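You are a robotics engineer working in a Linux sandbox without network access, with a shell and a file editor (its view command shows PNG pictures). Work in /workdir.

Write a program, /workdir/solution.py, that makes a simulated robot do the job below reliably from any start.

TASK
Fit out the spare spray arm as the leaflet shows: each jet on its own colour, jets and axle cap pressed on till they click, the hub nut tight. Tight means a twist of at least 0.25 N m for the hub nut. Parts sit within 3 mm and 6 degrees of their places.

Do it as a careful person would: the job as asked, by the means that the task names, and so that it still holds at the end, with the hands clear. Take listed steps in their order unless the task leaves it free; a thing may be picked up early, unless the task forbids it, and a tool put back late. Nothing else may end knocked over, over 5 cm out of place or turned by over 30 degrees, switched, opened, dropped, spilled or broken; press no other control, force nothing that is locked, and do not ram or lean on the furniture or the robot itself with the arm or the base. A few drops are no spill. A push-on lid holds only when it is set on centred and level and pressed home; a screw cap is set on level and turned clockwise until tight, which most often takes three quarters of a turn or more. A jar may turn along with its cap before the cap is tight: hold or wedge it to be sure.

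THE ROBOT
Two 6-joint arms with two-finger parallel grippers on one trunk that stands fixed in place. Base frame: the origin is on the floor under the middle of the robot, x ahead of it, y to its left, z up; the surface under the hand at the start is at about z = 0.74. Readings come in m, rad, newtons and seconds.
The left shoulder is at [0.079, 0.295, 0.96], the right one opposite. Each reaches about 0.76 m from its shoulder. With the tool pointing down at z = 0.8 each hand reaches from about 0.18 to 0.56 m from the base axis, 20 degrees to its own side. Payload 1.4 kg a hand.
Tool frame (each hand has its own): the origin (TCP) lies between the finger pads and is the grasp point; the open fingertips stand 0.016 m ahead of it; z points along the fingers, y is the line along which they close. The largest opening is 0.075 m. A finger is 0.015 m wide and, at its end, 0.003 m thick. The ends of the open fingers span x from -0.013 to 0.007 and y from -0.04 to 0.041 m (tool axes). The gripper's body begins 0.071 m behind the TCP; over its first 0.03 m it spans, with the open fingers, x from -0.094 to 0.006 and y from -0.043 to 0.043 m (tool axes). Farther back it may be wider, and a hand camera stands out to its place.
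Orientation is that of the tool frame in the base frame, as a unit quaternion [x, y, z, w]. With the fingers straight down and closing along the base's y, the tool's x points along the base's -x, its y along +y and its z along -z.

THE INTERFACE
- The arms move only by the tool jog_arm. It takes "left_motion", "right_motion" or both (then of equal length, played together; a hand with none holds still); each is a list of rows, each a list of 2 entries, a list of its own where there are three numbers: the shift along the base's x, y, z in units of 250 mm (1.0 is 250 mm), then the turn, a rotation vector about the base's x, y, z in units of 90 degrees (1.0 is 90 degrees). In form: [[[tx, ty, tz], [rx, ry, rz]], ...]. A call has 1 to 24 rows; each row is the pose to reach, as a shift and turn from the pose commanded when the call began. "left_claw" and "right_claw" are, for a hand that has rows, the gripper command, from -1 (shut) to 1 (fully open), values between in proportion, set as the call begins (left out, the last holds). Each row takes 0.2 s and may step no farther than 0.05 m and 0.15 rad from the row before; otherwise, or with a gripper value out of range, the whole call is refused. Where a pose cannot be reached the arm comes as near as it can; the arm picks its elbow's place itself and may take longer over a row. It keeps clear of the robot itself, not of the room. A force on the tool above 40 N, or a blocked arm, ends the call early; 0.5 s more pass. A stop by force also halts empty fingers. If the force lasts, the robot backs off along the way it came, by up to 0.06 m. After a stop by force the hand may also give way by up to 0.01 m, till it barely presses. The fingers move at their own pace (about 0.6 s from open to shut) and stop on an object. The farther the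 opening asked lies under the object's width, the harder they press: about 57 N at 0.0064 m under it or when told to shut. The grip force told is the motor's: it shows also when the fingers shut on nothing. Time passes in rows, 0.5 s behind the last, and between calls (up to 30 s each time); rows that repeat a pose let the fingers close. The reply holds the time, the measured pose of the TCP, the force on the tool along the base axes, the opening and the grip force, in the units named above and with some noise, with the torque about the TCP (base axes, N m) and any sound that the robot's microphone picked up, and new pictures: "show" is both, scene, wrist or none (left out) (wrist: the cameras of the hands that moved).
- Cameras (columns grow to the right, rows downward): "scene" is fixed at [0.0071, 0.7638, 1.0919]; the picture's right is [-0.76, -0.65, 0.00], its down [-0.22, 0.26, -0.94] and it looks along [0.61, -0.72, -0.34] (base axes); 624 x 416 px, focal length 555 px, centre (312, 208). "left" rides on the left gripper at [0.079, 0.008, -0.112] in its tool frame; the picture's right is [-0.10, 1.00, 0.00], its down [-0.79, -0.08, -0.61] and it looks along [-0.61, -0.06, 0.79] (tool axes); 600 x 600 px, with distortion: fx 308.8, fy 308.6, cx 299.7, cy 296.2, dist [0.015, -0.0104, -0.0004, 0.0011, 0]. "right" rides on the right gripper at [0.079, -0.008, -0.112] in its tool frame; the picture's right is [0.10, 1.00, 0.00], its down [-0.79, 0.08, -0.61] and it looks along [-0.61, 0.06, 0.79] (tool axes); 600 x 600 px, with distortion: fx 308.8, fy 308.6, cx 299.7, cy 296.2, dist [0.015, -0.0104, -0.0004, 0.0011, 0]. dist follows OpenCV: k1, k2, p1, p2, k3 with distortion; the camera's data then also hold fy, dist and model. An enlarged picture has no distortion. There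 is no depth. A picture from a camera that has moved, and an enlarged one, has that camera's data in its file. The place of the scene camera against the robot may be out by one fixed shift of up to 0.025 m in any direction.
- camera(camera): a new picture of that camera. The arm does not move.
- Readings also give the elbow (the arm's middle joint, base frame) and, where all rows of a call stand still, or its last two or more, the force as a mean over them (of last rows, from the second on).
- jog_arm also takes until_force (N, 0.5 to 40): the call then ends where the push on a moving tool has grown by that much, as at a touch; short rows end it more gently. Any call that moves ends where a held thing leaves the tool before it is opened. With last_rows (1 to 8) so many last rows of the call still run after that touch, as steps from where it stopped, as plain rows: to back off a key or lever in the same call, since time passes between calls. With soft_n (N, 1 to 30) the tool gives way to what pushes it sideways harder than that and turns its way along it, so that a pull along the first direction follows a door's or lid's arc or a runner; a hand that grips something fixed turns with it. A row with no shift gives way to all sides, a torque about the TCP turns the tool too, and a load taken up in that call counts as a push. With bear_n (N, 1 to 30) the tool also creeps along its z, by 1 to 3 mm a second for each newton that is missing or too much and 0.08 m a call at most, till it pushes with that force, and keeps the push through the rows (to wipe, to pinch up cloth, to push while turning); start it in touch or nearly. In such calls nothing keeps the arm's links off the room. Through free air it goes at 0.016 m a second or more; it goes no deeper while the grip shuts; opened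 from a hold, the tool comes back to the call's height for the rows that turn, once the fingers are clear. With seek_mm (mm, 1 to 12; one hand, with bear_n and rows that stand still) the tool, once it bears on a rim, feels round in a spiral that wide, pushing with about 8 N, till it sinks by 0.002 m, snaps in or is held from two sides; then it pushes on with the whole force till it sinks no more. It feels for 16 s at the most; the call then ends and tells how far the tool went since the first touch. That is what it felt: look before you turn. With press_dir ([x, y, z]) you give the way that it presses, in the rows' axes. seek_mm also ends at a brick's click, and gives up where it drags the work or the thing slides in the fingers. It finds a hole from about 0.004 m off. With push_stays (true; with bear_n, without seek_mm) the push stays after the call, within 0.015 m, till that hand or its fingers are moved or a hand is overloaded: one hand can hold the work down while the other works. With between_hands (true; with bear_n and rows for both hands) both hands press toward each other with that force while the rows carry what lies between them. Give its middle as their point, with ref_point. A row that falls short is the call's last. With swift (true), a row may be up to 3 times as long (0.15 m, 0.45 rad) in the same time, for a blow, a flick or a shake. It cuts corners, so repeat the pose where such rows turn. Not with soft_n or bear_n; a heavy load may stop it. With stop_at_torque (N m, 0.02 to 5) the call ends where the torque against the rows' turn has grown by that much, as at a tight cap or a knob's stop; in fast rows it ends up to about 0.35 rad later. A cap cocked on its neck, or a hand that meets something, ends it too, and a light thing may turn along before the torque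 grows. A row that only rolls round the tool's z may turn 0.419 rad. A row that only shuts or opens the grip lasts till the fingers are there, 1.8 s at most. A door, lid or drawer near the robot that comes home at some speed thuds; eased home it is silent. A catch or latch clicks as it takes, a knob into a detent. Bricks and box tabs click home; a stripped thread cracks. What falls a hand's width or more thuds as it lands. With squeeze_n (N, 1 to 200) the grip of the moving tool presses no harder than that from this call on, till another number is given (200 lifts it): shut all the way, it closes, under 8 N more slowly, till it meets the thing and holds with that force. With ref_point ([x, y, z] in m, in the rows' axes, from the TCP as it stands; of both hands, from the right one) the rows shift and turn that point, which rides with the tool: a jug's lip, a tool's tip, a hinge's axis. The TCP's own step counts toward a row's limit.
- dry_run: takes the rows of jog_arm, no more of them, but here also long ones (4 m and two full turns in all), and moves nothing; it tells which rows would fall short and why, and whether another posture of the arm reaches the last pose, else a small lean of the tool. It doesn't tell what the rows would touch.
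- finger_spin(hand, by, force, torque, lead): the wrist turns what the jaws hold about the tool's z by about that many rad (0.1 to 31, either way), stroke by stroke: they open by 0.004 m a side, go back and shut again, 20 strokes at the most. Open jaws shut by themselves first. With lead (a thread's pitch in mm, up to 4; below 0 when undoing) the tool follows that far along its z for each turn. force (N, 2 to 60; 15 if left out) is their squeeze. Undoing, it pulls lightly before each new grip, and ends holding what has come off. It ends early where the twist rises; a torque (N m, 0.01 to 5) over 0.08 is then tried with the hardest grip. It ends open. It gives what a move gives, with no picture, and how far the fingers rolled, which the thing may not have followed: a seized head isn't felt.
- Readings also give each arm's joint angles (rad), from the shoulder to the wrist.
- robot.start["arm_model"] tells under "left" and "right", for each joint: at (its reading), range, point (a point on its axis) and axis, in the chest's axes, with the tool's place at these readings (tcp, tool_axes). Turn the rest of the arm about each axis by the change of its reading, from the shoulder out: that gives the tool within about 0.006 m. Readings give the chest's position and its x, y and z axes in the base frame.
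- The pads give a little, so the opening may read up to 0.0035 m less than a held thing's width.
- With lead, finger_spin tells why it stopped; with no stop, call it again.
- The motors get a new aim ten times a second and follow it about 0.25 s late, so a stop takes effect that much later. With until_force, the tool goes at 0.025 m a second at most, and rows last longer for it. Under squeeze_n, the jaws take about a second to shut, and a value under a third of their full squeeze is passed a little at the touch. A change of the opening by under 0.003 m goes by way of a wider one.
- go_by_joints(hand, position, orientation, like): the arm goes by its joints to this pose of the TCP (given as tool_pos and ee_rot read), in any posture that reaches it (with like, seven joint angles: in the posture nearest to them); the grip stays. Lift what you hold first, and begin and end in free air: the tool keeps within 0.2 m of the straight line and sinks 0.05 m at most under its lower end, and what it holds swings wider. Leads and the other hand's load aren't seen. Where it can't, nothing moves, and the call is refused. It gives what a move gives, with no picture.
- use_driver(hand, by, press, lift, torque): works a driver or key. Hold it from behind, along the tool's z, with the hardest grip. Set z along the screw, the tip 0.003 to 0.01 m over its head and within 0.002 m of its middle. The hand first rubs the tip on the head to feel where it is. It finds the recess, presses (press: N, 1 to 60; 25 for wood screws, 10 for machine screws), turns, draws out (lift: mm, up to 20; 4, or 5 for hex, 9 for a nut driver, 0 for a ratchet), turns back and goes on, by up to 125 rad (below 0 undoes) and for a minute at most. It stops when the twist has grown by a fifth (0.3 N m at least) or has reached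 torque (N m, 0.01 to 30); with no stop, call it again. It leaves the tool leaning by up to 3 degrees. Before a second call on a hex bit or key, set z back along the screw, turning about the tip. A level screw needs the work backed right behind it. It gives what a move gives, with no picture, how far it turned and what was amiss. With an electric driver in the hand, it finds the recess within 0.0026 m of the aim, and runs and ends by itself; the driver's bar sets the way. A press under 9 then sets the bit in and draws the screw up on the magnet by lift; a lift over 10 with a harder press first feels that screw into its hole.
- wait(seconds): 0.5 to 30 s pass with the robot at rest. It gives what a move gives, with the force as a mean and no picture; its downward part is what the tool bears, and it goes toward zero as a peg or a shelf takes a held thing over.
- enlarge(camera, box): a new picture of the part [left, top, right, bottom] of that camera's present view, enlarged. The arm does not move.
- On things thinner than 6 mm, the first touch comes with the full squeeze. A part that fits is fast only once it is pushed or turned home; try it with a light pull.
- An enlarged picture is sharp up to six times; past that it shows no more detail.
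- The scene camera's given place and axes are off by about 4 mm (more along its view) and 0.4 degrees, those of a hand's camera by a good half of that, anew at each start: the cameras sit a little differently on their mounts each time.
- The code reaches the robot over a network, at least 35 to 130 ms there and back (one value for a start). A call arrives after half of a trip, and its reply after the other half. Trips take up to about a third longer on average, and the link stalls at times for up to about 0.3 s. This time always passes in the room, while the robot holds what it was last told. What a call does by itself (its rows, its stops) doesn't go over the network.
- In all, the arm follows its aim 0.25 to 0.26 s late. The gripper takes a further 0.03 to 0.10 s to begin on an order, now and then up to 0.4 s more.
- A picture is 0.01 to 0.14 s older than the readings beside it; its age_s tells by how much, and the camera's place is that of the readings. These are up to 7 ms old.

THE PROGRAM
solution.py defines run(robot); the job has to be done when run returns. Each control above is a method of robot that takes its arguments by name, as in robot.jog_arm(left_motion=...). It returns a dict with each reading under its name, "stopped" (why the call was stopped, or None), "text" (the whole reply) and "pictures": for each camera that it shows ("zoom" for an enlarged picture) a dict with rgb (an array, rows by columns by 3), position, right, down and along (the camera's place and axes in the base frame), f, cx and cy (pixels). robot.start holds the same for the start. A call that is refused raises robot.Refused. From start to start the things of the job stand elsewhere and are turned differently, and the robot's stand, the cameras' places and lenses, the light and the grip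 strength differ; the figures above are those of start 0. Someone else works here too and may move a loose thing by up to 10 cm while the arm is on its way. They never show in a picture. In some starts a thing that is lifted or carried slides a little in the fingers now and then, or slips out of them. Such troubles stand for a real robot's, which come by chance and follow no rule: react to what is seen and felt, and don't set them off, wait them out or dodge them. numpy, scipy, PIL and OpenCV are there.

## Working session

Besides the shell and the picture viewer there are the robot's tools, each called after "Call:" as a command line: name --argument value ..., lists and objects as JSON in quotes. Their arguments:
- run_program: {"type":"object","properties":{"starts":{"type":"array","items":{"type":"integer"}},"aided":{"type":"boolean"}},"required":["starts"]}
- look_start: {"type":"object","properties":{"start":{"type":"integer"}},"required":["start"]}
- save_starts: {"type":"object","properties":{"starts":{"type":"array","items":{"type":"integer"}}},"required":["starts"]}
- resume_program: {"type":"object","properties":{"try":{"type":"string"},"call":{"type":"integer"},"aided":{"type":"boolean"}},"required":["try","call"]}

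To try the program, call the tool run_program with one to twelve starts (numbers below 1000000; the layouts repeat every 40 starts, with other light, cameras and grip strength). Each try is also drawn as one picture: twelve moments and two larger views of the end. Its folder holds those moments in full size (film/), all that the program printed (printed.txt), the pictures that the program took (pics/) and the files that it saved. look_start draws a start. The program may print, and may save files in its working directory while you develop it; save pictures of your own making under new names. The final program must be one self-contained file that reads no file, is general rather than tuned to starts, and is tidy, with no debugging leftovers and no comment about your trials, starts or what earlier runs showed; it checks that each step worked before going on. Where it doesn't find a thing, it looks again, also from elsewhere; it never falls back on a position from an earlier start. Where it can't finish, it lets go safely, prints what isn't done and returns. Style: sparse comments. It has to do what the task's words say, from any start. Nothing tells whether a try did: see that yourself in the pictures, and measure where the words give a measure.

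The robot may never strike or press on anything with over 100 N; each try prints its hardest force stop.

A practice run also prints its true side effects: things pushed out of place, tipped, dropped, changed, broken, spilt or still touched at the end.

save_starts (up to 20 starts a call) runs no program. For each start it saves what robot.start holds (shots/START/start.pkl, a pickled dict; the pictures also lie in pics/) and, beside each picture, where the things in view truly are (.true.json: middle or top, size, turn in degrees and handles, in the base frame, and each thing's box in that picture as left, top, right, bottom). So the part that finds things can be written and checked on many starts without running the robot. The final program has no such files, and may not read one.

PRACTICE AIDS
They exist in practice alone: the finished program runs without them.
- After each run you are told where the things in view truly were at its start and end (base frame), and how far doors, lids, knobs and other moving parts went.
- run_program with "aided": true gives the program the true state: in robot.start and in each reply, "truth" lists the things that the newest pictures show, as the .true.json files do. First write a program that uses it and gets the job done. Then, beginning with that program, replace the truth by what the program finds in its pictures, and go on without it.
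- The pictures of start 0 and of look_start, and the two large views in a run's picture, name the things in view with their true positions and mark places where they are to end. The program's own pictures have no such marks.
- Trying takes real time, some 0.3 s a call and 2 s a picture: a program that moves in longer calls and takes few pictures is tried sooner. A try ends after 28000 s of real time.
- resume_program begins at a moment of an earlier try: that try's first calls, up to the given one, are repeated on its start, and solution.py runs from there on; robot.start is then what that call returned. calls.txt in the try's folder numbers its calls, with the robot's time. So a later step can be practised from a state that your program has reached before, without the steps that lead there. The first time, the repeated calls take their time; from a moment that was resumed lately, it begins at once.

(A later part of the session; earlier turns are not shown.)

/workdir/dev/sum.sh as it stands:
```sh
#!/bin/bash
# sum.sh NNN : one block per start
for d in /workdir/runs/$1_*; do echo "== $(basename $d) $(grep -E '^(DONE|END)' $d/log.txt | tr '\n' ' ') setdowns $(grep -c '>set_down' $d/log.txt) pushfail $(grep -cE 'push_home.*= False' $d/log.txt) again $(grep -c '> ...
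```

Call:
run_program --starts '[25,9,22,33,19,11,36,3,24,38,10,37]' --aided true

```text
start 25: the program ran to its end; ended at 1068 s after 796 calls; force stops 0; side effects: none; picture: runs/023_start25/film.png
truly, at the start (base frame, m): spare spray arm middle [0.515, -0.163, 0.766], turned -90.0 degrees; hub seal middle [0.454, 0.137, 0.755], turned -90.0 degrees; bearing bush middle [0.674, 0.072, 0.746], turned -174.0 degrees; thrust washer middle [0.529, -0.46, 0.754], turned -90.0 degrees; spray disc middle [0.42, -0.543, 0.751], turned -68.0 degrees; red spray jet middle [0.731, 0.227, 0.748], turned 167.0 degrees; blue spray jet middle [0.75, 0.117, 0.748], turned -3.0 degrees; yellow spray jet middle [0.621, -0.347, 0.748], turned 69.0 degrees; blue spray jet middle [0.581, 0.218, 0.752], turned -176.0 degrees; yellow spray jet middle [0.352, -0.044, 0.748], turned 83.0 degrees; blue spray jet middle [0.655, -0.401, 0.748], turned -176.0 degrees; red spray jet middle [0.328, 0.246, 0.748], turned 118.0 degrees; hub nut middle [0.332, 0.022, 0.748], turned -16.0 degrees; axle cap middle [0.337, -0.343, 0.748], turned -152.0 degrees; green glass cloth middle [0.476, 0.39, 0.764], its own corners [[0.521, 0.433, 0.743], [0.487, 0.328, 0.741], [0.533, 0.345, 0.773], [0.449, 0.5, 0.741]], 20% lying open; beige narrow tray middle [0.489, -0.498, 0.747], turned -90.0 degrees
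truly, at the end (base frame, m): spare spray arm middle [0.516, -0.167, 0.766], turned -92.0 degrees; hub seal middle [0.517, -0.167, 0.763], turned -125.0 degrees; bearing bush middle [0.516, -0.167, 0.772], turned 154.0 degrees; spray disc middle [0.511, -0.317, 0.77], turned -41.0 degrees; red spray jet middle [0.509, -0.365, 0.766], turned 92.0 degrees; blue spray jet middle [0.525, -0.095, 0.766], turned 38.0 degrees; yellow spray jet middle [0.508, -0.227, 0.766], turned 92.0 degrees; blue spray jet middle [0.525, -0.012, 0.766], turned 168.0 degrees; yellow spray jet middle [0.516, -0.052, 0.766], turned 69.0 degrees; blue spray jet middle [0.518, -0.264, 0.766], turned 177.0 degrees; red spray jet middle [0.523, 0.028, 0.766], turned 117.0 degrees; hub nut middle [0.516, -0.167, 0.786], turned -53.0 degrees; axle cap middle [0.511, -0.317, 0.786], turned -146.0 degrees; beige narrow tray middle [0.489, -0.498, 0.747], turned -90.0 degrees; red tea towel middle [0.509, -0.69, 0.76], its own corners [[0.392, -0.695, 0.741], [0.483, -0.73, 0.741], [0.637, -0.639, 0.741], [0.544, -0.72, 0.774]], 17% lying open
done 13

start 9: the program ran to its end; ended at 932 s after 670 calls; force stops 0; side effects: none; picture: runs/023_start9/film.png
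truly, at the start (base frame, m): spare spray arm middle [0.515, -0.161, 0.766], turned -88.0 degrees; hub seal middle [0.454, 0.137, 0.755], turned -90.0 degrees; bearing bush middle [0.307, -0.039, 0.746], turned 59.0 degrees; thrust washer middle [0.529, -0.46, 0.754], turned -90.0 degrees; spray disc middle [0.377, -0.497, 0.751], turned -124.0 degrees; red spray jet middle [0.672, -0.007, 0.748], turned -54.0 degrees; blue spray jet middle [0.512, 0.222, 0.752], turned 50.0 degrees; yellow spray jet middle [0.319, -0.404, 0.748], turned 82.0 degrees; blue spray jet middle [0.553, 0.241, 0.752], turned 27.0 degrees; yellow spray jet middle [0.339, 0.066, 0.748], turned 119.0 degrees; blue spray jet middle [0.717, -0.548, 0.748], turned 70.0 degrees; red spray jet middle [0.33, 0.17, 0.748], turned -60.0 degrees; hub nut middle [0.376, 0.011, 0.748], turned -139.0 degrees; axle cap middle [0.493, -0.436, 0.752], turned -129.0 degrees; grey narrow tray middle [0.489, 0.173, 0.747], turned -90.0 degrees; green glass cloth middle [0.476, 0.39, 0.764], its own corners [[0.521, 0.433, 0.743], [0.487, 0.328, 0.741], [0.533, 0.345, 0.773], [0.449, 0.5, 0.741]], 20% lying open
truly, at the end (base frame, m): spare spray arm middle [0.511, -0.164, 0.766], turned -91.0 degrees; hub seal middle [0.511, -0.163, 0.763], turned -117.0 degrees; bearing bush middle [0.51, -0.164, 0.772], turned 33.0 degrees; spray disc middle [0.508, -0.313, 0.77], turned -175.0 degrees; red spray jet middle [0.507, -0.362, 0.766], turned -89.0 degrees; blue spray jet middle [0.517, -0.009, 0.766], turned 34.0 degrees; yellow spray jet middle [0.504, -0.224, 0.766], turned 111.0 degrees; blue spray jet middle [0.518, -0.092, 0.766], turned 87.0 degrees; yellow spray jet middle [0.509, -0.049, 0.766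], turned 76.0 degrees; red spray jet middle [0.514, 0.031, 0.766], turned -62.0 degrees; hub nut middle [0.511, -0.164, 0.786], turned -171.0 degrees; axle cap middle [0.508, -0.314, 0.786], turned -41.0 degrees; beige narrow tray middle [0.489, -0.498, 0.747], turned -90.0 degrees; red tea towel middle [0.509, -0.69, 0.76], its own corners [[0.392, -0.695, 0.741], [0.483, -0.73, 0.741], [0.637, -0.639, 0.741], [0.544, -0.72, 0.774]], 17% lying open
done 13

start 22: the program ran to its end; ended at 977 s after 698 calls; force stops 4, the hardest at 40 N; side effects: none; picture: runs/023_start22/film.png
truly, at the start (base frame, m): spare spray arm middle [0.515, -0.163, 0.766], turned -90.0 degrees; hub seal middle [0.495, 0.178, 0.755], turned -104.0 degrees; bearing bush middle [0.358, 0.056, 0.746], turned -171.0 degrees; thrust washer middle [0.532, -0.46, 0.754], turned -86.0 degrees; spray disc middle [0.477, -0.509, 0.751], turned -178.0 degrees; red spray jet middle [0.592, 0.069, 0.748], turned -165.0 degrees; blue spray jet middle [0.451, 0.247, 0.752], turned -25.0 degrees; yellow spray jet middle [0.716, -0.548, 0.748], turned 100.0 degrees; blue spray jet middle [0.305, 0.163, 0.748], turned 20.0 degrees; yellow spray jet middle [0.337, 0.272, 0.748], turned 4.0 degrees; blue spray jet middle [0.611, -0.473, 0.752], turned -33.0 degrees; red spray jet middle [0.636, 0.136, 0.752], turned -17.0 degrees; hub nut middle [0.335, -0.037, 0.748], turned -106.0 degrees; axle cap middle [0.655, -0.625, 0.748], turned -120.0 degrees; green glass cloth middle [0.476, 0.39, 0.764], its own corners [[0.521, 0.433, 0.743], [0.487, 0.328, 0.741], [0.533, 0.345, 0.773], [0.449, 0.5, 0.741]], 20% lying open; beige narrow tray middle [0.495, -0.5, 0.747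], turned -86.0 degrees
truly, at the end (base frame, m): spare spray arm middle [0.508, -0.163, 0.766], turned -96.0 degrees; hub seal middle [0.508, -0.163, 0.763], turned -146.0 degrees; bearing bush middle [0.508, -0.162, 0.772], turned 159.0 degrees; spray disc middle [0.493, -0.312, 0.77], turned 147.0 degrees; red spray jet middle [0.528, 0.031, 0.766], turned -163.0 degrees; blue spray jet middle [0.522, -0.092, 0.766], turned -73.0 degrees; yellow spray jet middle [0.496, -0.222, 0.766], turned 137.0 degrees; blue spray jet middle [0.527, -0.009, 0.766], turned -16.0 degrees; yellow spray jet middle [0.516, -0.048, 0.766], turned -4.0 degrees; blue spray jet middle [0.504, -0.26, 0.766], turned -26.0 degrees; red spray jet middle [0.488, -0.36, 0.766], turned -75.0 degrees; hub nut middle [0.508, -0.163, 0.786], turned -152.0 degrees; axle cap middle [0.493, -0.312, 0.786], turned -63.0 degrees; green glass cloth middle [0.476, 0.39, 0.764], its own corners [[0.521, 0.433, 0.743], [0.487, 0.328, 0.741], [0.533, 0.345, 0.773], [0.449, 0.5, 0.741]], 20% lying open; beige narrow tray middle [0.495, -0.5, 0.747], turned -86.0 degrees; red tea towel middle [0.509, -0.69, 0.76], its own corners [[0.391, -0.695, 0.741], [0.483, -0.73, 0.741], [0.638, -0.639, 0.741], [0.544, -0.72, 0.774]], 17% lying open
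done 13

start 33: the program ran to its end; ended at 1019 s after 709 calls; force stops 0; side effects: none; picture: runs/023_start33/film.png
truly, at the start (base frame, m): spare spray arm middle [0.373, -0.092, 0.766], turned -90.0 degrees; hub seal middle [0.313, 0.207, 0.755], turned -90.0 degrees; bearing bush middle [0.497, 0.121, 0.746], turned 18.0 degrees; thrust washer middle [0.388, -0.389, 0.754], turned -90.0 degrees; spray disc middle [0.531, -0.37, 0.747], turned -151.0 degrees; red spray jet middle [0.232, 0.046, 0.748], turned 112.0 degrees; blue spray jet middle [0.437, 0.332, 0.748], turned -4.0 degrees; yellow spray jet middle [0.209, -0.477, 0.752], turned -159.0 degrees; blue spray jet middle [0.193, 0.358, 0.748], turned 142.0 degrees; yellow spray jet middle [0.272, 0.257, 0.752], turned -125.0 degrees; blue spray jet middle [0.541, -0.461, 0.748], turned -111.0 degrees; red spray jet middle [0.562, 0.184, 0.748], turned 115.0 degrees; hub nut middle [0.264, 0.11, 0.748], turned -132.0 degrees; axle cap middle [0.474, -0.322, 0.748], turned -8.0 degrees; grey narrow tray middle [0.348, 0.243, 0.747], turned -90.0 degrees; beige narrow tray middle [0.348, -0.427, 0.747], turned -90.0 degrees
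truly, at the end (base frame, m): spare spray arm middle [0.37, -0.095, 0.766], turned -91.0 degrees; hub seal middle [0.37, -0.095, 0.763], turned -103.0 degrees; bearing bush middle [0.37, -0.095, 0.772], turned 5.0 degrees; spray disc middle [0.367, -0.244, 0.77], turned 171.0 degrees; red spray jet middle [0.375, 0.1, 0.766], turned 155.0 degrees; blue spray jet middle [0.377, 0.06, 0.766], turned -123.0 degrees; yellow spray jet middle [0.363, -0.155, 0.766], turned -144.0 degrees; blue spray jet middle [0.373, -0.192, 0.766], turned 71.0 degrees; yellow spray jet middle [0.369, 0.02, 0.766], turned -98.0 degrees; blue spray jet middle [0.378, -0.023, 0.766], turned -81.0 degrees; red spray jet middle [0.365, -0.293, 0.766], turned 21.0 degrees; hub nut middle [0.37, -0.095, 0.786], turned -113.0 degrees; axle cap middle [0.367, -0.245, 0.786], turned -47.0 degrees; green glass cloth middle [0.334, 0.46, 0.764], its own corners [[0.379, 0.504, 0.743], [0.345, 0.399, 0.741], [0.392, 0.416, 0.773], [0.308, 0.571, 0.741]], 20% lying open; red tea towel middle [0.367, -0.619, 0.76], its own corners [[0.25, -0.624, 0.741], [0.342, -0.659, 0.741], [0.496, -0.568, 0.741], [0.403, -0.649, 0.774]], 17% lying open; beige narrow tray middle [0.348, -0.427, 0.747], turned -90.0 degrees
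done 13

start 19: the program ran to its end; ended at 808 s after 609 calls; force stops 0; side effects: none; picture: runs/023_start19/film.png
truly, at the start (base frame, m): spare spray arm middle [0.409, -0.057, 0.766], turned -90.0 degrees; hub seal middle [0.348, 0.243, 0.755], turned -90.0 degrees; bearing bush middle [0.252, 0.102, 0.746], turned -18.0 degrees; thrust washer middle [0.437, -0.332, 0.754], turned -84.0 degrees; spray disc middle [0.595, -0.34, 0.747], turned 179.0 degrees; red spray jet middle [0.216, 0.055, 0.748], turned 125.0 degrees; blue spray jet middle [0.604, 0.326, 0.748], turned 179.0 degrees; yellow spray jet middle [0.615, -0.418, 0.748], turned -36.0 degrees; blue spray jet middle [0.208, 0.272, 0.748], turned -153.0 degrees; yellow spray jet middle [0.56, 0.17, 0.748], turned 97.0 degrees; blue spray jet middle [0.215, -0.303, 0.748], turned 25.0 degrees; red spray jet middle [0.557, 0.374, 0.748], turned 113.0 degrees; hub nut middle [0.516, 0.42, 0.748], turned 141.0 degrees; axle cap middle [0.236, -0.189, 0.748], turned -78.0 degrees; grey narrow tray middle [0.383, 0.279, 0.747], turned -90.0 degrees; beige narrow tray middle [0.402, -0.374, 0.747], turned -84.0 degrees
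truly, at the end (base frame, m): spare spray arm middle [0.407, -0.056, 0.766], turned -92.0 degrees; hub seal middle [0.407, -0.056, 0.763], turned -107.0 degrees; bearing bush middle [0.408, -0.056, 0.772], turned -50.0 degrees; spray disc middle [0.401, -0.205, 0.77], turned 97.0 degrees; red spray jet middle [0.415, 0.139, 0.766], turned 155.0 degrees; blue spray jet middle [0.417, 0.099, 0.766], turned 154.0 degrees; yellow spray jet middle [0.399, -0.115, 0.766], turned -9.0 degrees; blue spray jet middle [0.416, 0.016, 0.766], turned -143.0 degrees; yellow spray jet middle [0.408, 0.06, 0.766], turned 79.0 degrees; blue spray jet middle [0.408, -0.153, 0.766], turned 57.0 degrees; red spray jet middle [0.399, -0.253, 0.766], turned 32.0 degrees; hub nut middle [0.407, -0.056, 0.786], turned 76.0 degrees; axle cap middle [0.401, -0.205, 0.786], turned -102.0 degrees; green glass cloth middle [0.37, 0.496, 0.764], its own corners [[0.415, 0.539, 0.743], [0.381, 0.435, 0.741], [0.427, 0.451, 0.773], [0.343, 0.606, 0.741]], 20% lying open; red tea towel middle [0.402, -0.584, 0.76], its own corners [[0.285, -0.589, 0.741], [0.377, -0.624, 0.741], [0.531, -0.533, 0.741], [0.438, -0.614, 0.774]], 17% lying open; beige narrow tray middle [0.402, -0.374, 0.747], turned -84.0 degrees
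done 13

start 11: the program ran to its end; ended at 1708 s after 791 calls; force stops 7, the hardest at 40 N; side effects: none; picture: runs/023_start11/film.png
truly, at the start (base frame, m): spare spray arm middle [0.409, -0.127, 0.766], turned -90.0 degrees; hub seal middle [0.348, 0.172, 0.755], turned -90.0 degrees; bearing bush middle [0.303, 0.26, 0.75], turned -154.0 degrees; thrust washer middle [0.423, -0.424, 0.754], turned -90.0 degrees; spray disc middle [0.37, -0.503, 0.751], turned -8.0 degrees; red spray jet middle [0.452, 0.144, 0.752], turned -141.0 degrees; blue spray jet middle [0.217, 0.316, 0.748], turned 158.0 degrees; yellow spray jet middle [0.238, -0.316, 0.748], turned 171.0 degrees; blue spray jet middle [0.5, 0.338, 0.748], turned 175.0 degrees; yellow spray jet middle [0.429, 0.212, 0.752], turned -103.0 degrees; blue spray jet middle [0.547, -0.355, 0.748], turned 80.0 degrees; red spray jet middle [0.568, 0.202, 0.748], turned -49.0 degrees; hub nut middle [0.211, 0.155, 0.748], turned 116.0 degrees; axle cap middle [0.557, -0.578, 0.748], turned -84.0 degrees; grey narrow tray middle [0.383, 0.208, 0.747], turned -90.0 degrees; beige narrow tray middle [0.383, -0.462, 0.747], turned -90.0 degrees
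truly, at the end (base frame, m): spare spray arm middle [0.414, -0.125, 0.766], turned -90.0 degrees; hub seal middle [0.414, -0.125, 0.763], turned -132.0 degrees; bearing bush middle [0.303, 0.26, 0.75], turned -154.0 degrees; thrust washer middle [0.423, -0.424, 0.754], turned -90.0 degrees; spray disc middle [0.37, -0.503, 0.751], turned -8.0 degrees; red spray jet middle [0.414, 0.07, 0.766], turned 125.0 degrees; blue spray jet middle [0.42, -0.053, 0.766], turned -168.0 degrees; yellow spray jet middle [0.408, -0.185, 0.766], turned -123.0 degrees; blue spray jet middle [0.417, 0.03, 0.766], turned 152.0 degrees; yellow spray jet middle [0.41, -0.01, 0.766], turned -112.0 degrees; blue spray jet middle [0.419, -0.222, 0.766], turned 102.0 degrees; red spray jet middle [0.414, -0.323, 0.766], turned -117.0 degrees; hub nut middle [0.211, 0.155, 0.748], turned 116.0 degrees; axle cap middle [0.557, -0.578, 0.748], turned -84.0 degrees; green glass cloth middle [0.37, 0.425, 0.764], its own corners [[0.415, 0.468, 0.743], [0.381, 0.364, 0.741], [0.427, 0.381, 0.773], [0.343, 0.536, 0.741]], 20% lying open; beige narrow tray middle [0.383, -0.462, 0.747], turned -90.0 degrees
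Not done: bush, nut, washer, disc, cap (no bush is to be seen).
done 8

start 36: the program ran to its end; ended at 969 s after 473 calls; force stops 0; side effects: none; picture: runs/023_start36/film.png
truly, at the start (base frame, m): spare spray arm middle [0.373, -0.092, 0.766], turned -90.0 degrees; hub seal middle [0.313, 0.207, 0.755], turned -90.0 degrees; bearing bush middle [0.479, 0.401, 0.746], turned 84.0 degrees; thrust washer middle [0.394, -0.41, 0.754], turned -88.0 degrees; spray disc middle [0.239, -0.284, 0.747], turned -160.0 degrees; red spray jet middle [0.207, 0.367, 0.748], turned -118.0 degrees; blue spray jet middle [0.56, 0.159, 0.748], turned 134.0 degrees; yellow spray jet middle [0.489, -0.285, 0.748], turned -44.0 degrees; blue spray jet middle [0.177, -0.006, 0.748], turned 119.0 degrees; yellow spray jet middle [0.523, 0.255, 0.748], turned -43.0 degrees; blue spray jet middle [0.494, -0.503, 0.752], turned 58.0 degrees; red spray jet middle [0.259, 0.127, 0.748], turned 132.0 degrees; hub nut middle [0.197, 0.084, 0.748], turned -42.0 degrees; axle cap middle [0.579, -0.496, 0.748], turned 8.0 degrees; grey narrow tray middle [0.348, 0.243, 0.747], turned -90.0 degrees; spray arm leaflet middle [0.652, -0.088, 0.873], turned -92.0 degrees
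truly, at the end (base frame, m): spare spray arm middle [0.374, -0.092, 0.766], turned -90.0 degrees; hub seal middle [0.313, 0.207, 0.755], turned -90.0 degrees; bearing bush middle [0.479, 0.401, 0.746], turned 84.0 degrees; thrust washer middle [0.394, -0.41, 0.754], turned -88.0 degrees; spray disc middle [0.239, -0.284, 0.747], turned -160.0 degrees; red spray jet middle [0.207, 0.367, 0.748], turned -118.0 degrees; blue spray jet middle [0.377, 0.063, 0.766], turned 93.0 degrees; yellow spray jet middle [0.367, -0.152, 0.766], turned -30.0 degrees; yellow spray jet middle [0.37, 0.023, 0.766], turned -65.0 degrees; blue spray jet middle [0.38, -0.02, 0.766], turned 97.0 degrees; red spray jet middle [0.374, 0.103, 0.766], turned -170.0 degrees; hub nut middle [0.197, 0.084, 0.748], turned -42.0 degrees; axle cap middle [0.579, -0.496, 0.748], turned 8.0 degrees; green glass cloth middle [0.334, 0.46, 0.764], its own corners [[0.379, 0.504, 0.743], [0.345, 0.399, 0.741], [0.392, 0.416, 0.773], [0.308, 0.571, 0.741]], 20% lying open; red tea towel middle [0.367, -0.619, 0.76], its own corners [[0.25, -0.624, 0.741], [0.342, -0.659, 0.741], [0.496, -0.568, 0.741], [0.403, -0.649, 0.774]], 17% lying open; beige narrow tray middle [0.356, -0.449, 0.747], turned -88.0 degrees
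Not done: blue jet, red jet, seal, bush, nut, washer, disc, cap (no blue jet is to be seen).
done 5

start 3: the program ran to its end; ended at 935 s after 685 calls; force stops 0; side effects: none; picture: runs/023_start3/film.png
truly, at the start (base frame, m): spare spray arm middle [0.515, -0.021, 0.766], turned -90.0 degrees; hub seal middle [0.454, 0.278, 0.755], turned -90.0 degrees; bearing bush middle [0.581, 0.34, 0.75], turned -44.0 degrees; thrust washer middle [0.529, -0.318, 0.754], turned -90.0 degrees; spray disc middle [0.708, -0.432, 0.747], turned -170.0 degrees; red spray jet middle [0.383, 0.383, 0.752], turned -131.0 degrees; blue spray jet middle [0.415, 0.209, 0.748], turned -111.0 degrees; yellow spray jet middle [0.442, -0.258, 0.748], turned -138.0 degrees; blue spray jet middle [0.728, 0.39, 0.748], turned 171.0 degrees; yellow spray jet middle [0.368, 0.279, 0.752], turned -41.0 degrees; blue spray jet middle [0.351, -0.299, 0.752], turned -152.0 degrees; red spray jet middle [0.603, 0.181, 0.748], turned -87.0 degrees; hub nut middle [0.672, 0.278, 0.748], turned -90.0 degrees; axle cap middle [0.569, -0.355, 0.752], turned -70.0 degrees; grey narrow tray middle [0.489, 0.314, 0.747], turned -90.0 degrees; beige narrow tray middle [0.489, -0.356, 0.747], turned -90.0 degrees
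truly, at the end (base frame, m): spare spray arm middle [0.511, -0.022, 0.766], turned -93.0 degrees; hub seal middle [0.511, -0.022, 0.763], turned -119.0 degrees; bearing bush middle [0.511, -0.022, 0.772], turned -78.0 degrees; spray disc middle [0.503, -0.172, 0.77], turned 158.0 degrees; red spray jet middle [0.522, 0.173, 0.766], turned -45.0 degrees; blue spray jet middle [0.523, 0.133, 0.766], turned -84.0 degrees; yellow spray jet middle [0.502, -0.081, 0.766], turned 156.0 degrees; blue spray jet middle [0.521, 0.05, 0.766], turned 121.0 degrees; yellow spray jet middle [0.514, 0.093, 0.766], turned -59.0 degrees; blue spray jet middle [0.51, -0.119, 0.766], turned -143.0 degrees; red spray jet middle [0.5, -0.22, 0.766], turned -139.0 degrees; hub nut middle [0.511, -0.022, 0.786], turned -132.0 degrees; axle cap middle [0.502, -0.172, 0.786], turned -57.0 degrees; green glass cloth middle [0.476, 0.531, 0.764], its own corners [[0.521, 0.575, 0.743], [0.487, 0.47, 0.741], [0.533, 0.487, 0.773], [0.449, 0.642, 0.741]], 20% lying open; red tea towel middle [0.509, -0.549, 0.76], its own corners [[0.392, -0.554, 0.741], [0.483, -0.588, 0.741], [0.637, -0.497, 0.741], [0.544, -0.579, 0.774]], 17% lying open; beige narrow tray middle [0.489, -0.356, 0.747], turned -90.0 degrees
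done 13

start 24: the program ran to its end; ended at 2598 s after 1350 calls; force stops 0; side effects: none; picture: runs/023_start24/film.png
truly, at the start (base frame, m): spare spray arm middle [0.512, -0.095, 0.766], turned -92.0 degrees; hub seal middle [0.454, 0.207, 0.755], turned -90.0 degrees; bearing bush middle [0.614, 0.298, 0.75], turned -148.0 degrees; thrust washer middle [0.529, -0.389, 0.754], turned -90.0 degrees; spray disc middle [0.373, -0.4, 0.751], turned -160.0 degrees; red spray jet middle [0.639, 0.102, 0.748], turned 53.0 degrees; blue spray jet middle [0.658, 0.144, 0.748], turned 152.0 degrees; yellow spray jet middle [0.628, -0.414, 0.752], turned -90.0 degrees; blue spray jet middle [0.624, 0.387, 0.748], turned -71.0 degrees; yellow spray jet middle [0.506, 0.248, 0.752], turned -5.0 degrees; blue spray jet middle [0.499, -0.443, 0.752], turned -127.0 degrees; red spray jet middle [0.358, 0.347, 0.748], turned 53.0 degrees; hub nut middle [0.322, 0.098, 0.748], turned -56.0 degrees; axle cap middle [0.708, -0.383, 0.748], turned -44.0 degrees; beige narrow tray middle [0.489, -0.427, 0.747], turned -90.0 degrees; green glass cloth middle [0.476, 0.46, 0.764], its own corners [[0.521, 0.504, 0.743], [0.487, 0.399, 0.741], [0.533, 0.416, 0.773], [0.449, 0.571, 0.741]], 20% lying open
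truly, at the end (base frame, m): spare spray arm middle [0.516, -0.105, 0.766], turned -96.0 degrees; bearing bush middle [0.516, -0.105, 0.772], turned 128.0 degrees; spray disc middle [0.501, -0.255, 0.77], turned 155.0 degrees; red spray jet middle [0.535, 0.089, 0.766], turned 59.0 degrees; blue spray jet middle [0.534, 0.049, 0.766], turned 142.0 degrees; yellow spray jet middle [0.504, -0.164, 0.766], turned -85.0 degrees; blue spray jet middle [0.512, -0.202, 0.766], turned -138.0 degrees; yellow spray jet middle [0.523, 0.01, 0.766], turned -23.0 degrees; blue spray jet middle [0.529, -0.034, 0.766], turned -102.0 degrees; red spray jet middle [0.497, -0.302, 0.766], turned -68.0 degrees; hub nut middle [0.516, -0.105, 0.786], turned -94.0 degrees; axle cap middle [0.383, -0.091, 0.748], turned -4.0 degrees; green glass cloth middle [0.476, 0.46, 0.764], its own corners [[0.521, 0.504, 0.743], [0.487, 0.399, 0.741], [0.534, 0.416, 0.772], [0.449, 0.571, 0.741]], 20% lying open; beige narrow tray middle [0.489, -0.427, 0.747], turned -90.0 degrees; red tea towel middle [0.509, -0.619, 0.76], its own corners [[0.391, -0.624, 0.741], [0.483, -0.659, 0.741], [0.637, -0.568, 0.741], [0.546, -0.649, 0.773]], 17% lying open; grey narrow tray middle [0.491, 0.244, 0.747], turned -90.0 degrees
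Not done: cap (no cap is to be seen).
done 12

start 38: the program ran to its end; ended at 1977 s after 1058 calls; force stops 0; side effects: none; picture: runs/023_start38/film.png
truly, at the start (base frame, m): spare spray arm middle [0.444, 0.049, 0.766], turned -90.0 degrees; hub seal middle [0.384, 0.349, 0.755], turned -90.0 degrees; bearing bush middle [0.26, 0.525, 0.746], turned -74.0 degrees; thrust washer middle [0.476, -0.268, 0.754], turned -84.0 degrees; spray disc middle [0.391, -0.308, 0.751], turned 147.0 degrees; red spray jet middle [0.243, 0.162, 0.748], turned -37.0 degrees; blue spray jet middle [0.494, 0.274, 0.748], turned -39.0 degrees; yellow spray jet middle [0.387, -0.386, 0.752], turned 67.0 degrees; blue spray jet middle [0.375, 0.512, 0.748], turned -162.0 degrees; yellow spray jet middle [0.313, 0.319, 0.752], turned 37.0 degrees; blue spray jet middle [0.317, -0.353, 0.752], turned -114.0 degrees; red spray jet middle [0.607, 0.259, 0.748], turned -141.0 degrees; hub nut middle [0.279, 0.234, 0.748], turned -106.0 degrees; axle cap middle [0.341, -0.269, 0.752], turned 13.0 degrees; red tea towel middle [0.438, -0.478, 0.76], its own corners [[0.321, -0.483, 0.741], [0.413, -0.518, 0.741], [0.566, -0.427, 0.741], [0.474, -0.508, 0.774]], 17% lying open; beige narrow tray middle [0.44, -0.31, 0.747], turned -84.0 degrees
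truly, at the end (base frame, m): spare spray arm middle [0.451, 0.058, 0.766], turned -90.0 degrees; bearing bush middle [0.451, 0.058, 0.772], turned -126.0 degrees; spray disc middle [0.451, -0.092, 0.77], turned 110.0 degrees; red spray jet middle [0.451, -0.14, 0.766], turned -83.0 degrees; blue spray jet middle [0.455, 0.213, 0.766], turned -52.0 degrees; yellow spray jet middle [0.445, -0.002, 0.766], turned -14.0 degrees; blue spray jet middle [0.458, 0.13, 0.766], turned 180.0 degrees; yellow spray jet middle [0.448, 0.173, 0.766], turned -62.0 degrees; blue spray jet middle [0.456, -0.039, 0.766], turned -87.0 degrees; red spray jet middle [0.452, 0.253, 0.766], turned -145.0 degrees; hub nut middle [0.451, 0.058, 0.786], turned -93.0 degrees; axle cap middle [0.341, -0.269, 0.752], turned 13.0 degrees; green glass cloth middle [0.405, 0.602, 0.764], its own corners [[0.45, 0.645, 0.743], [0.416, 0.541, 0.741], [0.463, 0.558, 0.771], [0.378, 0.713, 0.741]], 20% lying open; red tea towel middle [0.438, -0.478, 0.76], its own corners [[0.321, -0.483, 0.741], [0.413, -0.518, 0.741], [0.566, -0.427, 0.741], [0.474, -0.508, 0.774]], 17% lying open; grey narrow tray middle [0.419, 0.385, 0.747], turned -90.0 degrees; beige narrow tray middle [0.44, -0.31, 0.747], turned -84.0 degrees
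Not done: cap (the right hand was stopped: out of reach).
done 12

start 10: the program ran to its end; ended at 788 s after 568 calls; force stops 0; side effects: none; picture: runs/023_start10/film.png
truly, at the start (base frame, m): spare spray arm middle [0.444, -0.163, 0.766], turned -90.0 degrees; hub seal middle [0.384, 0.137, 0.755], turned -90.0 degrees; bearing bush middle [0.642, 0.106, 0.746], turned -116.0 degrees; thrust washer middle [0.459, -0.46, 0.754], turned -90.0 degrees; spray disc middle [0.292, -0.324, 0.747], turned 56.0 degrees; red spray jet middle [0.237, -0.024, 0.748], turned -154.0 degrees; blue spray jet middle [0.634, 0.226, 0.748], turned 92.0 degrees; yellow spray jet middle [0.548, -0.566, 0.752], turned -69.0 degrees; blue spray jet middle [0.284, 0.211, 0.752], turned 125.0 degrees; yellow spray jet middle [0.328, 0.031, 0.748], turned -75.0 degrees; blue spray jet middle [0.584, -0.6, 0.748], turned 14.0 degrees; red spray jet middle [0.283, 0.305, 0.748], turned 154.0 degrees; hub nut middle [0.52, 0.192, 0.752], turned 125.0 degrees; axle cap middle [0.25, -0.456, 0.748], turned -162.0 degrees; green glass cloth middle [0.405, 0.39, 0.764], its own corners [[0.45, 0.433, 0.743], [0.416, 0.328, 0.741], [0.462, 0.345, 0.773], [0.378, 0.5, 0.741]], 20% lying open; grey narrow tray middle [0.419, 0.173, 0.747], turned -90.0 degrees
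truly, at the end (base frame, m): spare spray arm middle [0.444, -0.156, 0.766], turned -90.0 degrees; hub seal middle [0.445, -0.157, 0.763], turned -117.0 degrees; bearing bush middle [0.445, -0.157, 0.772], turned -140.0 degrees; spray disc middle [0.444, -0.307, 0.77], turned 41.0 degrees; red spray jet middle [0.444, 0.039, 0.766], turned -106.0 degrees; blue spray jet middle [0.45, -0.084, 0.766], turned 45.0 degrees; yellow spray jet middle [0.439, -0.216, 0.766], turned 12.0 degrees; blue spray jet middle [0.447, -0.001, 0.766], turned 105.0 degrees; yellow spray jet middle [0.44, -0.041, 0.766], turned -63.0 degrees; blue spray jet middle [0.45, -0.253, 0.766], turned 49.0 degrees; red spray jet middle [0.444, -0.354, 0.765], turned 74.0 degrees; hub nut middle [0.444, -0.156, 0.786], turned 83.0 degrees; axle cap middle [0.445, -0.306, 0.786], turned -172.0 degrees; beige narrow tray middle [0.419, -0.498, 0.747], turned -90.0 degrees; green glass cloth middle [0.405, 0.39, 0.764], its own corners [[0.45, 0.433, 0.743], [0.416, 0.328, 0.741], [0.462, 0.345, 0.773], [0.378, 0.5, 0.741]], 20% lying open; red tea towel middle [0.438, -0.69, 0.76], its own corners [[0.321, -0.695, 0.741], [0.413, -0.73, 0.741], [0.566, -0.639, 0.741], [0.474, -0.72, 0.774]], 17% lying open
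done 13

start 37: the program ran to its end; ended at 791 s after 579 calls; force stops 0; side effects: none; picture: runs/023_start37/film.png
truly, at the start (base frame, m): spare spray arm middle [0.409, -0.057, 0.766], turned -90.0 degrees; hub seal middle [0.356, 0.235, 0.755], turned -93.0 degrees; bearing bush middle [0.242, 0.136, 0.746], turned -52.0 degrees; thrust washer middle [0.423, -0.354, 0.754], turned -90.0 degrees; spray disc middle [0.206, -0.178, 0.747], turned -11.0 degrees; red spray jet middle [0.23, 0.068, 0.748], turned -33.0 degrees; blue spray jet middle [0.298, 0.377, 0.748], turned -122.0 degrees; yellow spray jet middle [0.279, -0.342, 0.752], turned 124.0 degrees; blue spray jet middle [0.315, 0.136, 0.748], turned -7.0 degrees; yellow spray jet middle [0.265, 0.328, 0.752], turned 102.0 degrees; blue spray jet middle [0.38, -0.447, 0.752], turned 62.0 degrees; red spray jet middle [0.677, 0.268, 0.748], turned 7.0 degrees; hub nut middle [0.234, 0.414, 0.748], turned -45.0 degrees; axle cap middle [0.579, -0.399, 0.748], turned 33.0 degrees; beige narrow tray middle [0.383, -0.392, 0.747], turned -90.0 degrees; grey narrow tray middle [0.393, 0.269, 0.747], turned -93.0 degrees
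truly, at the end (base frame, m): spare spray arm middle [0.405, -0.06, 0.766], turned -92.0 degrees; hub seal middle [0.405, -0.06, 0.763], turned -110.0 degrees; bearing bush middle [0.405, -0.06, 0.772], turned -89.0 degrees; spray disc middle [0.399, -0.209, 0.77], turned -88.0 degrees; red spray jet middle [0.412, 0.135, 0.766], turned -32.0 degrees; blue spray jet middle [0.413, 0.012, 0.766], turned 140.0 degrees; yellow spray jet middle [0.397, -0.119, 0.766], turned -179.0 degrees; blue spray jet middle [0.413, 0.095, 0.766], turned -6.0 degrees; yellow spray jet middle [0.405, 0.055, 0.766], turned 106.0 degrees; blue spray jet middle [0.406, -0.157, 0.766], turned 155.0 degrees; red spray jet middle [0.398, -0.258, 0.766], turned -61.0 degrees; hub nut middle [0.405, -0.06, 0.786], turned -51.0 degrees; axle cap middle [0.399, -0.21, 0.786], turned 59.0 degrees; green glass cloth middle [0.37, 0.496, 0.764], its own corners [[0.415, 0.539, 0.743], [0.381, 0.435, 0.741], [0.427, 0.451, 0.773], [0.343, 0.606, 0.741]], 20% lying open; red tea towel middle [0.402, -0.584, 0.76], its own corners [[0.285, -0.589, 0.741], [0.377, -0.624, 0.741], [0.531, -0.533, 0.741], [0.438, -0.614, 0.774]], 17% lying open; beige narrow tray middle [0.383, -0.392, 0.747], turned -90.0 degrees
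done 13
```

```bash
cd /workdir; cp -r src src_023; dev/sum.sh 023 7 130
```

```text
== 023_start10 DONE 13 END cpu 54 clock 788  setdowns 0 pushfail 0 again 0 noarm 2
== 023_start11 DONE 8 END cpu 494 clock 1708  setdowns 1 pushfail 5 again 0 noarm 71
fill seat[bush 0] : no bush is to be seen t1702
== 023_start19 DONE 13 END cpu 70 clock 808  setdowns 1 pushfail 0 again 0 noarm 4
== 023_start22 DONE 13 END cpu 73 clock 977  setdowns 4 pushfail 0 again 0 noarm 2
== 023_start24 DONE 12 END cpu 422 clock 2598  setdowns 3 pushfail 0 again 0 noarm 83
fill seat[cap -150] : no cap is to be seen t2590
== 023_start25 DONE 13 END cpu 81 clock 1068  setdowns 3 pushfail 4 again 0 noarm 2
pick L blue jet w1.00 (y-35 l56 s0.0 r33) : the blue jet is not in the fingers t237
pick L blue jet w1.00 (y-34 l58 s0.0 r33) : the fingers came down on something beside the blue jet t270
pick L blue jet w1.00 (y-44 l60 s0.0 r33) : the fingers came down on something beside the blue jet t300
pick L blue jet w1.00 (y-23 l55 s0.0 r41) : the fingers came down on something beside the blue jet t317
pick L bush w1.00 (y-20 l40 s0.0 r0) : the fingers did not close on the bush alone t616
== 023_start3 DONE 13 END cpu 71 clock 934  setdowns 2 pushfail 1 again 0 noarm 4
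tighten seat[nut 0] : the nut is not to be seen on the hub t739
== 023_start33 DONE 13 END cpu 107 clock 1019  setdowns 2 pushfail 0 again 0 noarm 26
== 023_start36 DONE 5 END cpu 122 clock 968  setdowns 0 pushfail 0 again 0 noarm 62
fill seat[blue jet -97] : no blue jet is to be seen t963
== 023_start37 DONE 13 END cpu 73 clock 791  setdowns 0 pushfail 0 again 0 noarm 2
== 023_start38 DONE 12 END cpu 385 clock 1977  setdowns 0 pushfail 0 again 0 noarm 45
pick R cap w1.00 (y31 l35 s0.0 r0) : the cap is not in the fingers t1323
plan_pick cap w0.47 seat[cap -150] : the cap is out of reach t1843
fill seat[cap -150] : the right hand was stopped: out of reach t1971
== 023_start9 DONE 13 END cpu 66 clock 932  setdowns 3 pushfail 1 again 0 noarm 2
```

```bash
cd /workdir; cat dev/lg.sh; for s in 11 36 24 38; do echo == $s; grep -E "^survey" runs/023_start$s/log.txt | cut -c1-900; done; echo; grep -n ">fill" runs/023_start{11,24,38}/log.txt | cut -c10-80; head -60 runs/023_start11/log.txt | grep -v "^\s.*lag" | grep -E "sight_arm" | head -20
```

```text
#!/bin/bash
# lg.sh RUN 'from' 'to' : part of a log
sed -E "s/,? ?\"(left|right) joints allow[^\"]*\",? ?//; s/ +\[\]$//" /workdir/runs/$1/log.txt | awk "/$2/{f=1} f{print} f&&/$3/&&NR>n+1&&s{exit} f{s=1}" | cut -c1-${4:-220}
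== 11
survey  = None [red jet(444.2,137.4,743.2) w0.96 red jet(561.0,191.5,740.1) w0.96 yellow jet(423.0,203.5,743.9) w0.95 washer(405.0,-433.5,752.4) w0.95 blue jet(533.5,-366.8,739.8) w0.92 bush(298.1,253.6,743.7) w0.90 yellow jet(221.7,-322.2,741.0) w0.88 blue jet(495.1,329.6,739.5) w0.87 nut(202.1,150.4,739.1) w0.80 disc(350.8,-510.1,744.8) w0.69 seal(337.8,160.4,752.0) w0.67 blue jet(211.7,311.0,739.6) w0.67 cap(537.9,-591.3,739.4) w0.61 nut(381.3,-334.4,755.9) w0.34 nut(394.3,-259.0,755.7) w0.31 seal(153.3,-194.3,740.0) w0.29 nut(149.5,-231.8,739.9) w0.16 bush(607.1,125.2,740.1) w0.14 cap(160.0,-27.4,739.9) w0.19 cap(156.9,150.6,740.1) w0.13 cap(158.5,213.9,739.8) w0.12][(377.4,200.3,740.0) (366.7,-471.8,740.0)][(-0.3,1.5,-2.2) (0.2,1.4,2.6)]
== 36
survey  = None [seal(312.9,208.6,751.2) w1.00 yellow jet(490.9,-283.3,740.5) w0.98 red jet(259.6,128.6,739.9) w0.97 blue jet(561.6,162.1,740.2) w0.96 nut(198.1,85.4,740.0) w0.95 blue jet(178.4,-4.0,741.1) w0.94 blue jet(499.3,-502.4,744.0) w0.92 washer(397.1,-407.5,752.3) w0.91 bush(478.6,403.9,741.1) w0.90 disc(241.2,-283.4,741.7) w0.87 yellow jet(523.8,257.6,740.9) w0.86 cap(584.3,-495.7,739.3) w0.94 red jet(205.0,368.0,739.9) w0.40 nut(371.6,-215.7,755.3) w0.27 nut(375.4,-254.6,756.3) w0.24 cap(496.5,518.9,739.8) w0.20 bush(580.3,101.6,740.2) w0.13][(348.1,245.1,740.0) (359.5,-448.9,740.0)][(0.7,-2.1,0.2) (1.2,-0.4,-1.8)]
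== 24
survey  = None [disc(379.6,-399.7,745.1) w0.97 nut(325.2,98.5,738.8) w0.94 blue jet(663.4,146.3,739.6) w0.93 blue jet(503.9,-444.8,741.8) w0.91 washer(533.3,-386.9,752.2) w0.87 yellow jet(634.1,-413.1,744.2) w0.87 seal(457.3,209.6,751.4) w0.86 yellow jet(508.4,251.1,743.1) w0.77 cap(715.4,-382.2,739.2) w0.91 bush(615.9,299.4,744.9) w0.61 red jet(645.0,103.9,739.2) w0.45 blue jet(626.6,389.8,740.8) w0.45 seal(213.7,40.7,739.8) w0.21 red jet(356.4,346.6,740.1) w0.13 cap(178.5,-358.8,740.0) w0.14][(492.9,245.9,740.0) (495.3,-426.4,740.0)][(0.9,-2.4,0.6) (2.4,2.2,-0.8)]
== 38
survey  = None [seal(384.6,351.2,750.6) w1.00 disc(393.9,-305.4,743.2) w0.99 blue jet(493.0,277.5,739.9) w0.91 yellow jet(314.2,321.9,744.2) w0.87 red jet(247.4,163.7,740.5) w0.87 nut(283.0,236.6,739.1) w0.86 yellow jet(388.7,-381.8,744.2) w0.84 washer(480.2,-264.7,752.1) w0.83 red jet(612.0,263.2,739.8) w0.82 blue jet(379.4,514.2,740.5) w0.80 blue jet(319.0,-349.0,742.8) w0.63 nut(635.4,177.7,740.2) w0.40 nut(443.8,-131.0,755.8) w0.38 bush(261.1,526.2,741.6) w0.35 nut(441.1,-69.2,755.9) w0.29 cap(203.9,-298.0,739.9) w0.42 nut(197.7,-257.8,740.0) w0.25 nut(439.6,243.3,755.5) w0.18 red jet(507.3,-429.1,739.9) w0.17 cap(344.6,-266.6,742.6) w0.23 cap(198.8,-114.8,740.2) w0.20 nut(404.3,556.3,740.2) w0.12 cap(188.4,106.5,740.0) w0.15][(422.7,387.9,740.0) (444.1,-309.8,740.0)][(-0.6,0.1,1.4) (-1.9,-0.1,0.3)]

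start11/log.txt:40:>fill seat[red jet 195] t69 c35
start11/log.txt:75:>fill seat[blue jet 155] t112 c65
start11/log.txt:110:>fill seat[yellow jet 115] t142 c94
start11/log.txt:145:>fill seat[blue jet 72] t170 c123
start11/log.txt:181:>fill seat[yellow jet -60] t210 c154
start11/log.txt:258:>fill seat[blue jet -97] t270 c214
start11/log.txt:292:>fill seat[red jet -197] t300 c242
start11/log.txt:350:>fill seat[seal 0] t371 c294
start11/log.txt:511:>fill seat[bush 0] t507 c422
start24/log.txt:40:>fill seat[red jet 195] t64 c35
start24/log.txt:74:>fill seat[blue jet 155] t113 c65
start24/log.txt:111:>fill seat[yellow jet 115] t154 c96
start24/log.txt:147:>fill seat[blue jet 72] t187 c127
start24/log.txt:184:>fill seat[yellow jet -60] t229 c160
start24/log.txt:219:>fill seat[blue jet -97] t264 c190
start24/log.txt:281:>fill seat[red jet -197] t348 c248
start24/log.txt:538:>fill seat[seal 0] t680 c404
start24/log.txt:584:>fill seat[bush 0] t728 c443
start24/log.txt:635:>fill seat[nut 0] t782 c485
start24/log.txt:828:>fill seat[washer -150] t1045 c651
start24/log.txt:870:>fill seat[disc -150] t1082 c687
start24/log.txt:911:>fill seat[cap -150] t1115 c721
start38/log.txt:40:>fill seat[red jet 195] t66 c35
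start38/log.txt:74:>fill seat[blue jet 155] t115 c65
start38/log.txt:109:>fill seat[yellow jet 115] t142 c94
start38/log.txt:143:>fill seat[blue jet 72] t172 c122
start38/log.txt:179:>fill seat[yellow jet -60] t202 c152
start38/log.txt:216:>fill seat[blue jet -97] t241 c183
start38/log.txt:251:>fill seat[red jet -197] t275 c213
start38/log.txt:286:>fill seat[seal 0] t307 c243
start38/log.txt:332:>fill seat[bush 0] t348 c280
start38/log.txt:454:>fill seat[nut 0] t513 c353
start38/log.txt:645:>fill seat[washer -150] t749 c513
start38/log.txt:697:>fill seat[disc -150] t791 c556
start38/log.txt:740:>fill seat[cap -150] t824 c592
 sight_arm v1 = [(402.8,-134.7,740.0) R(0.0,-0.0,-2.4)] 
 sight_arm v2 = [(395.8,-133.7,739.9) R(0.1,-0.0,-1.2)] 
 sight_arm v3 = None 
 sight_arm v4 = None 
 sight_arm v5 = None 
 sight_arm v6 = None 
 sight_arm v7 = [(393.4,-133.7,739.9) R(0.1,-0.1,-0.7)] 
 sight_arm v8 = [(393.2,-134.8,740.2) R(-0.0,-0.1,-0.8)] 
 sight_arm v9 = [(392.1,-132.7,740.2) R(0.2,0.0,-0.5)] 
 sight_arm v0 = [(399.2,-136.5,739.9) R(0.0,0.0,-1.2)] 
 sight_arm v10 = [(399.6,-136.1,739.8) R(0.1,-0.0,-1.1)] 
 sight_arm v11 = [(396.2,-135.9,740.0) R(-0.0,0.0,-1.0)] 
 sight_arm v12 = None 
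 sight_arm v13 = None 
 sight_arm v14 = None 
 sight_arm v15 = [(397.5,-136.6,740.5) R(-0.1,-0.1,-1.0)] 
 sight_arm v16 = [(398.4,-135.9,740.8) R(-0.1,-0.1,-0.8)] 
 sight_arm v17 = [(396.8,-136.6,740.0) R(-0.1,0.0,-1.0)] 
 sight_arm v21 = [(396.4,-136.8,740.2) R(-0.1,0.1,-1.0)] 
```

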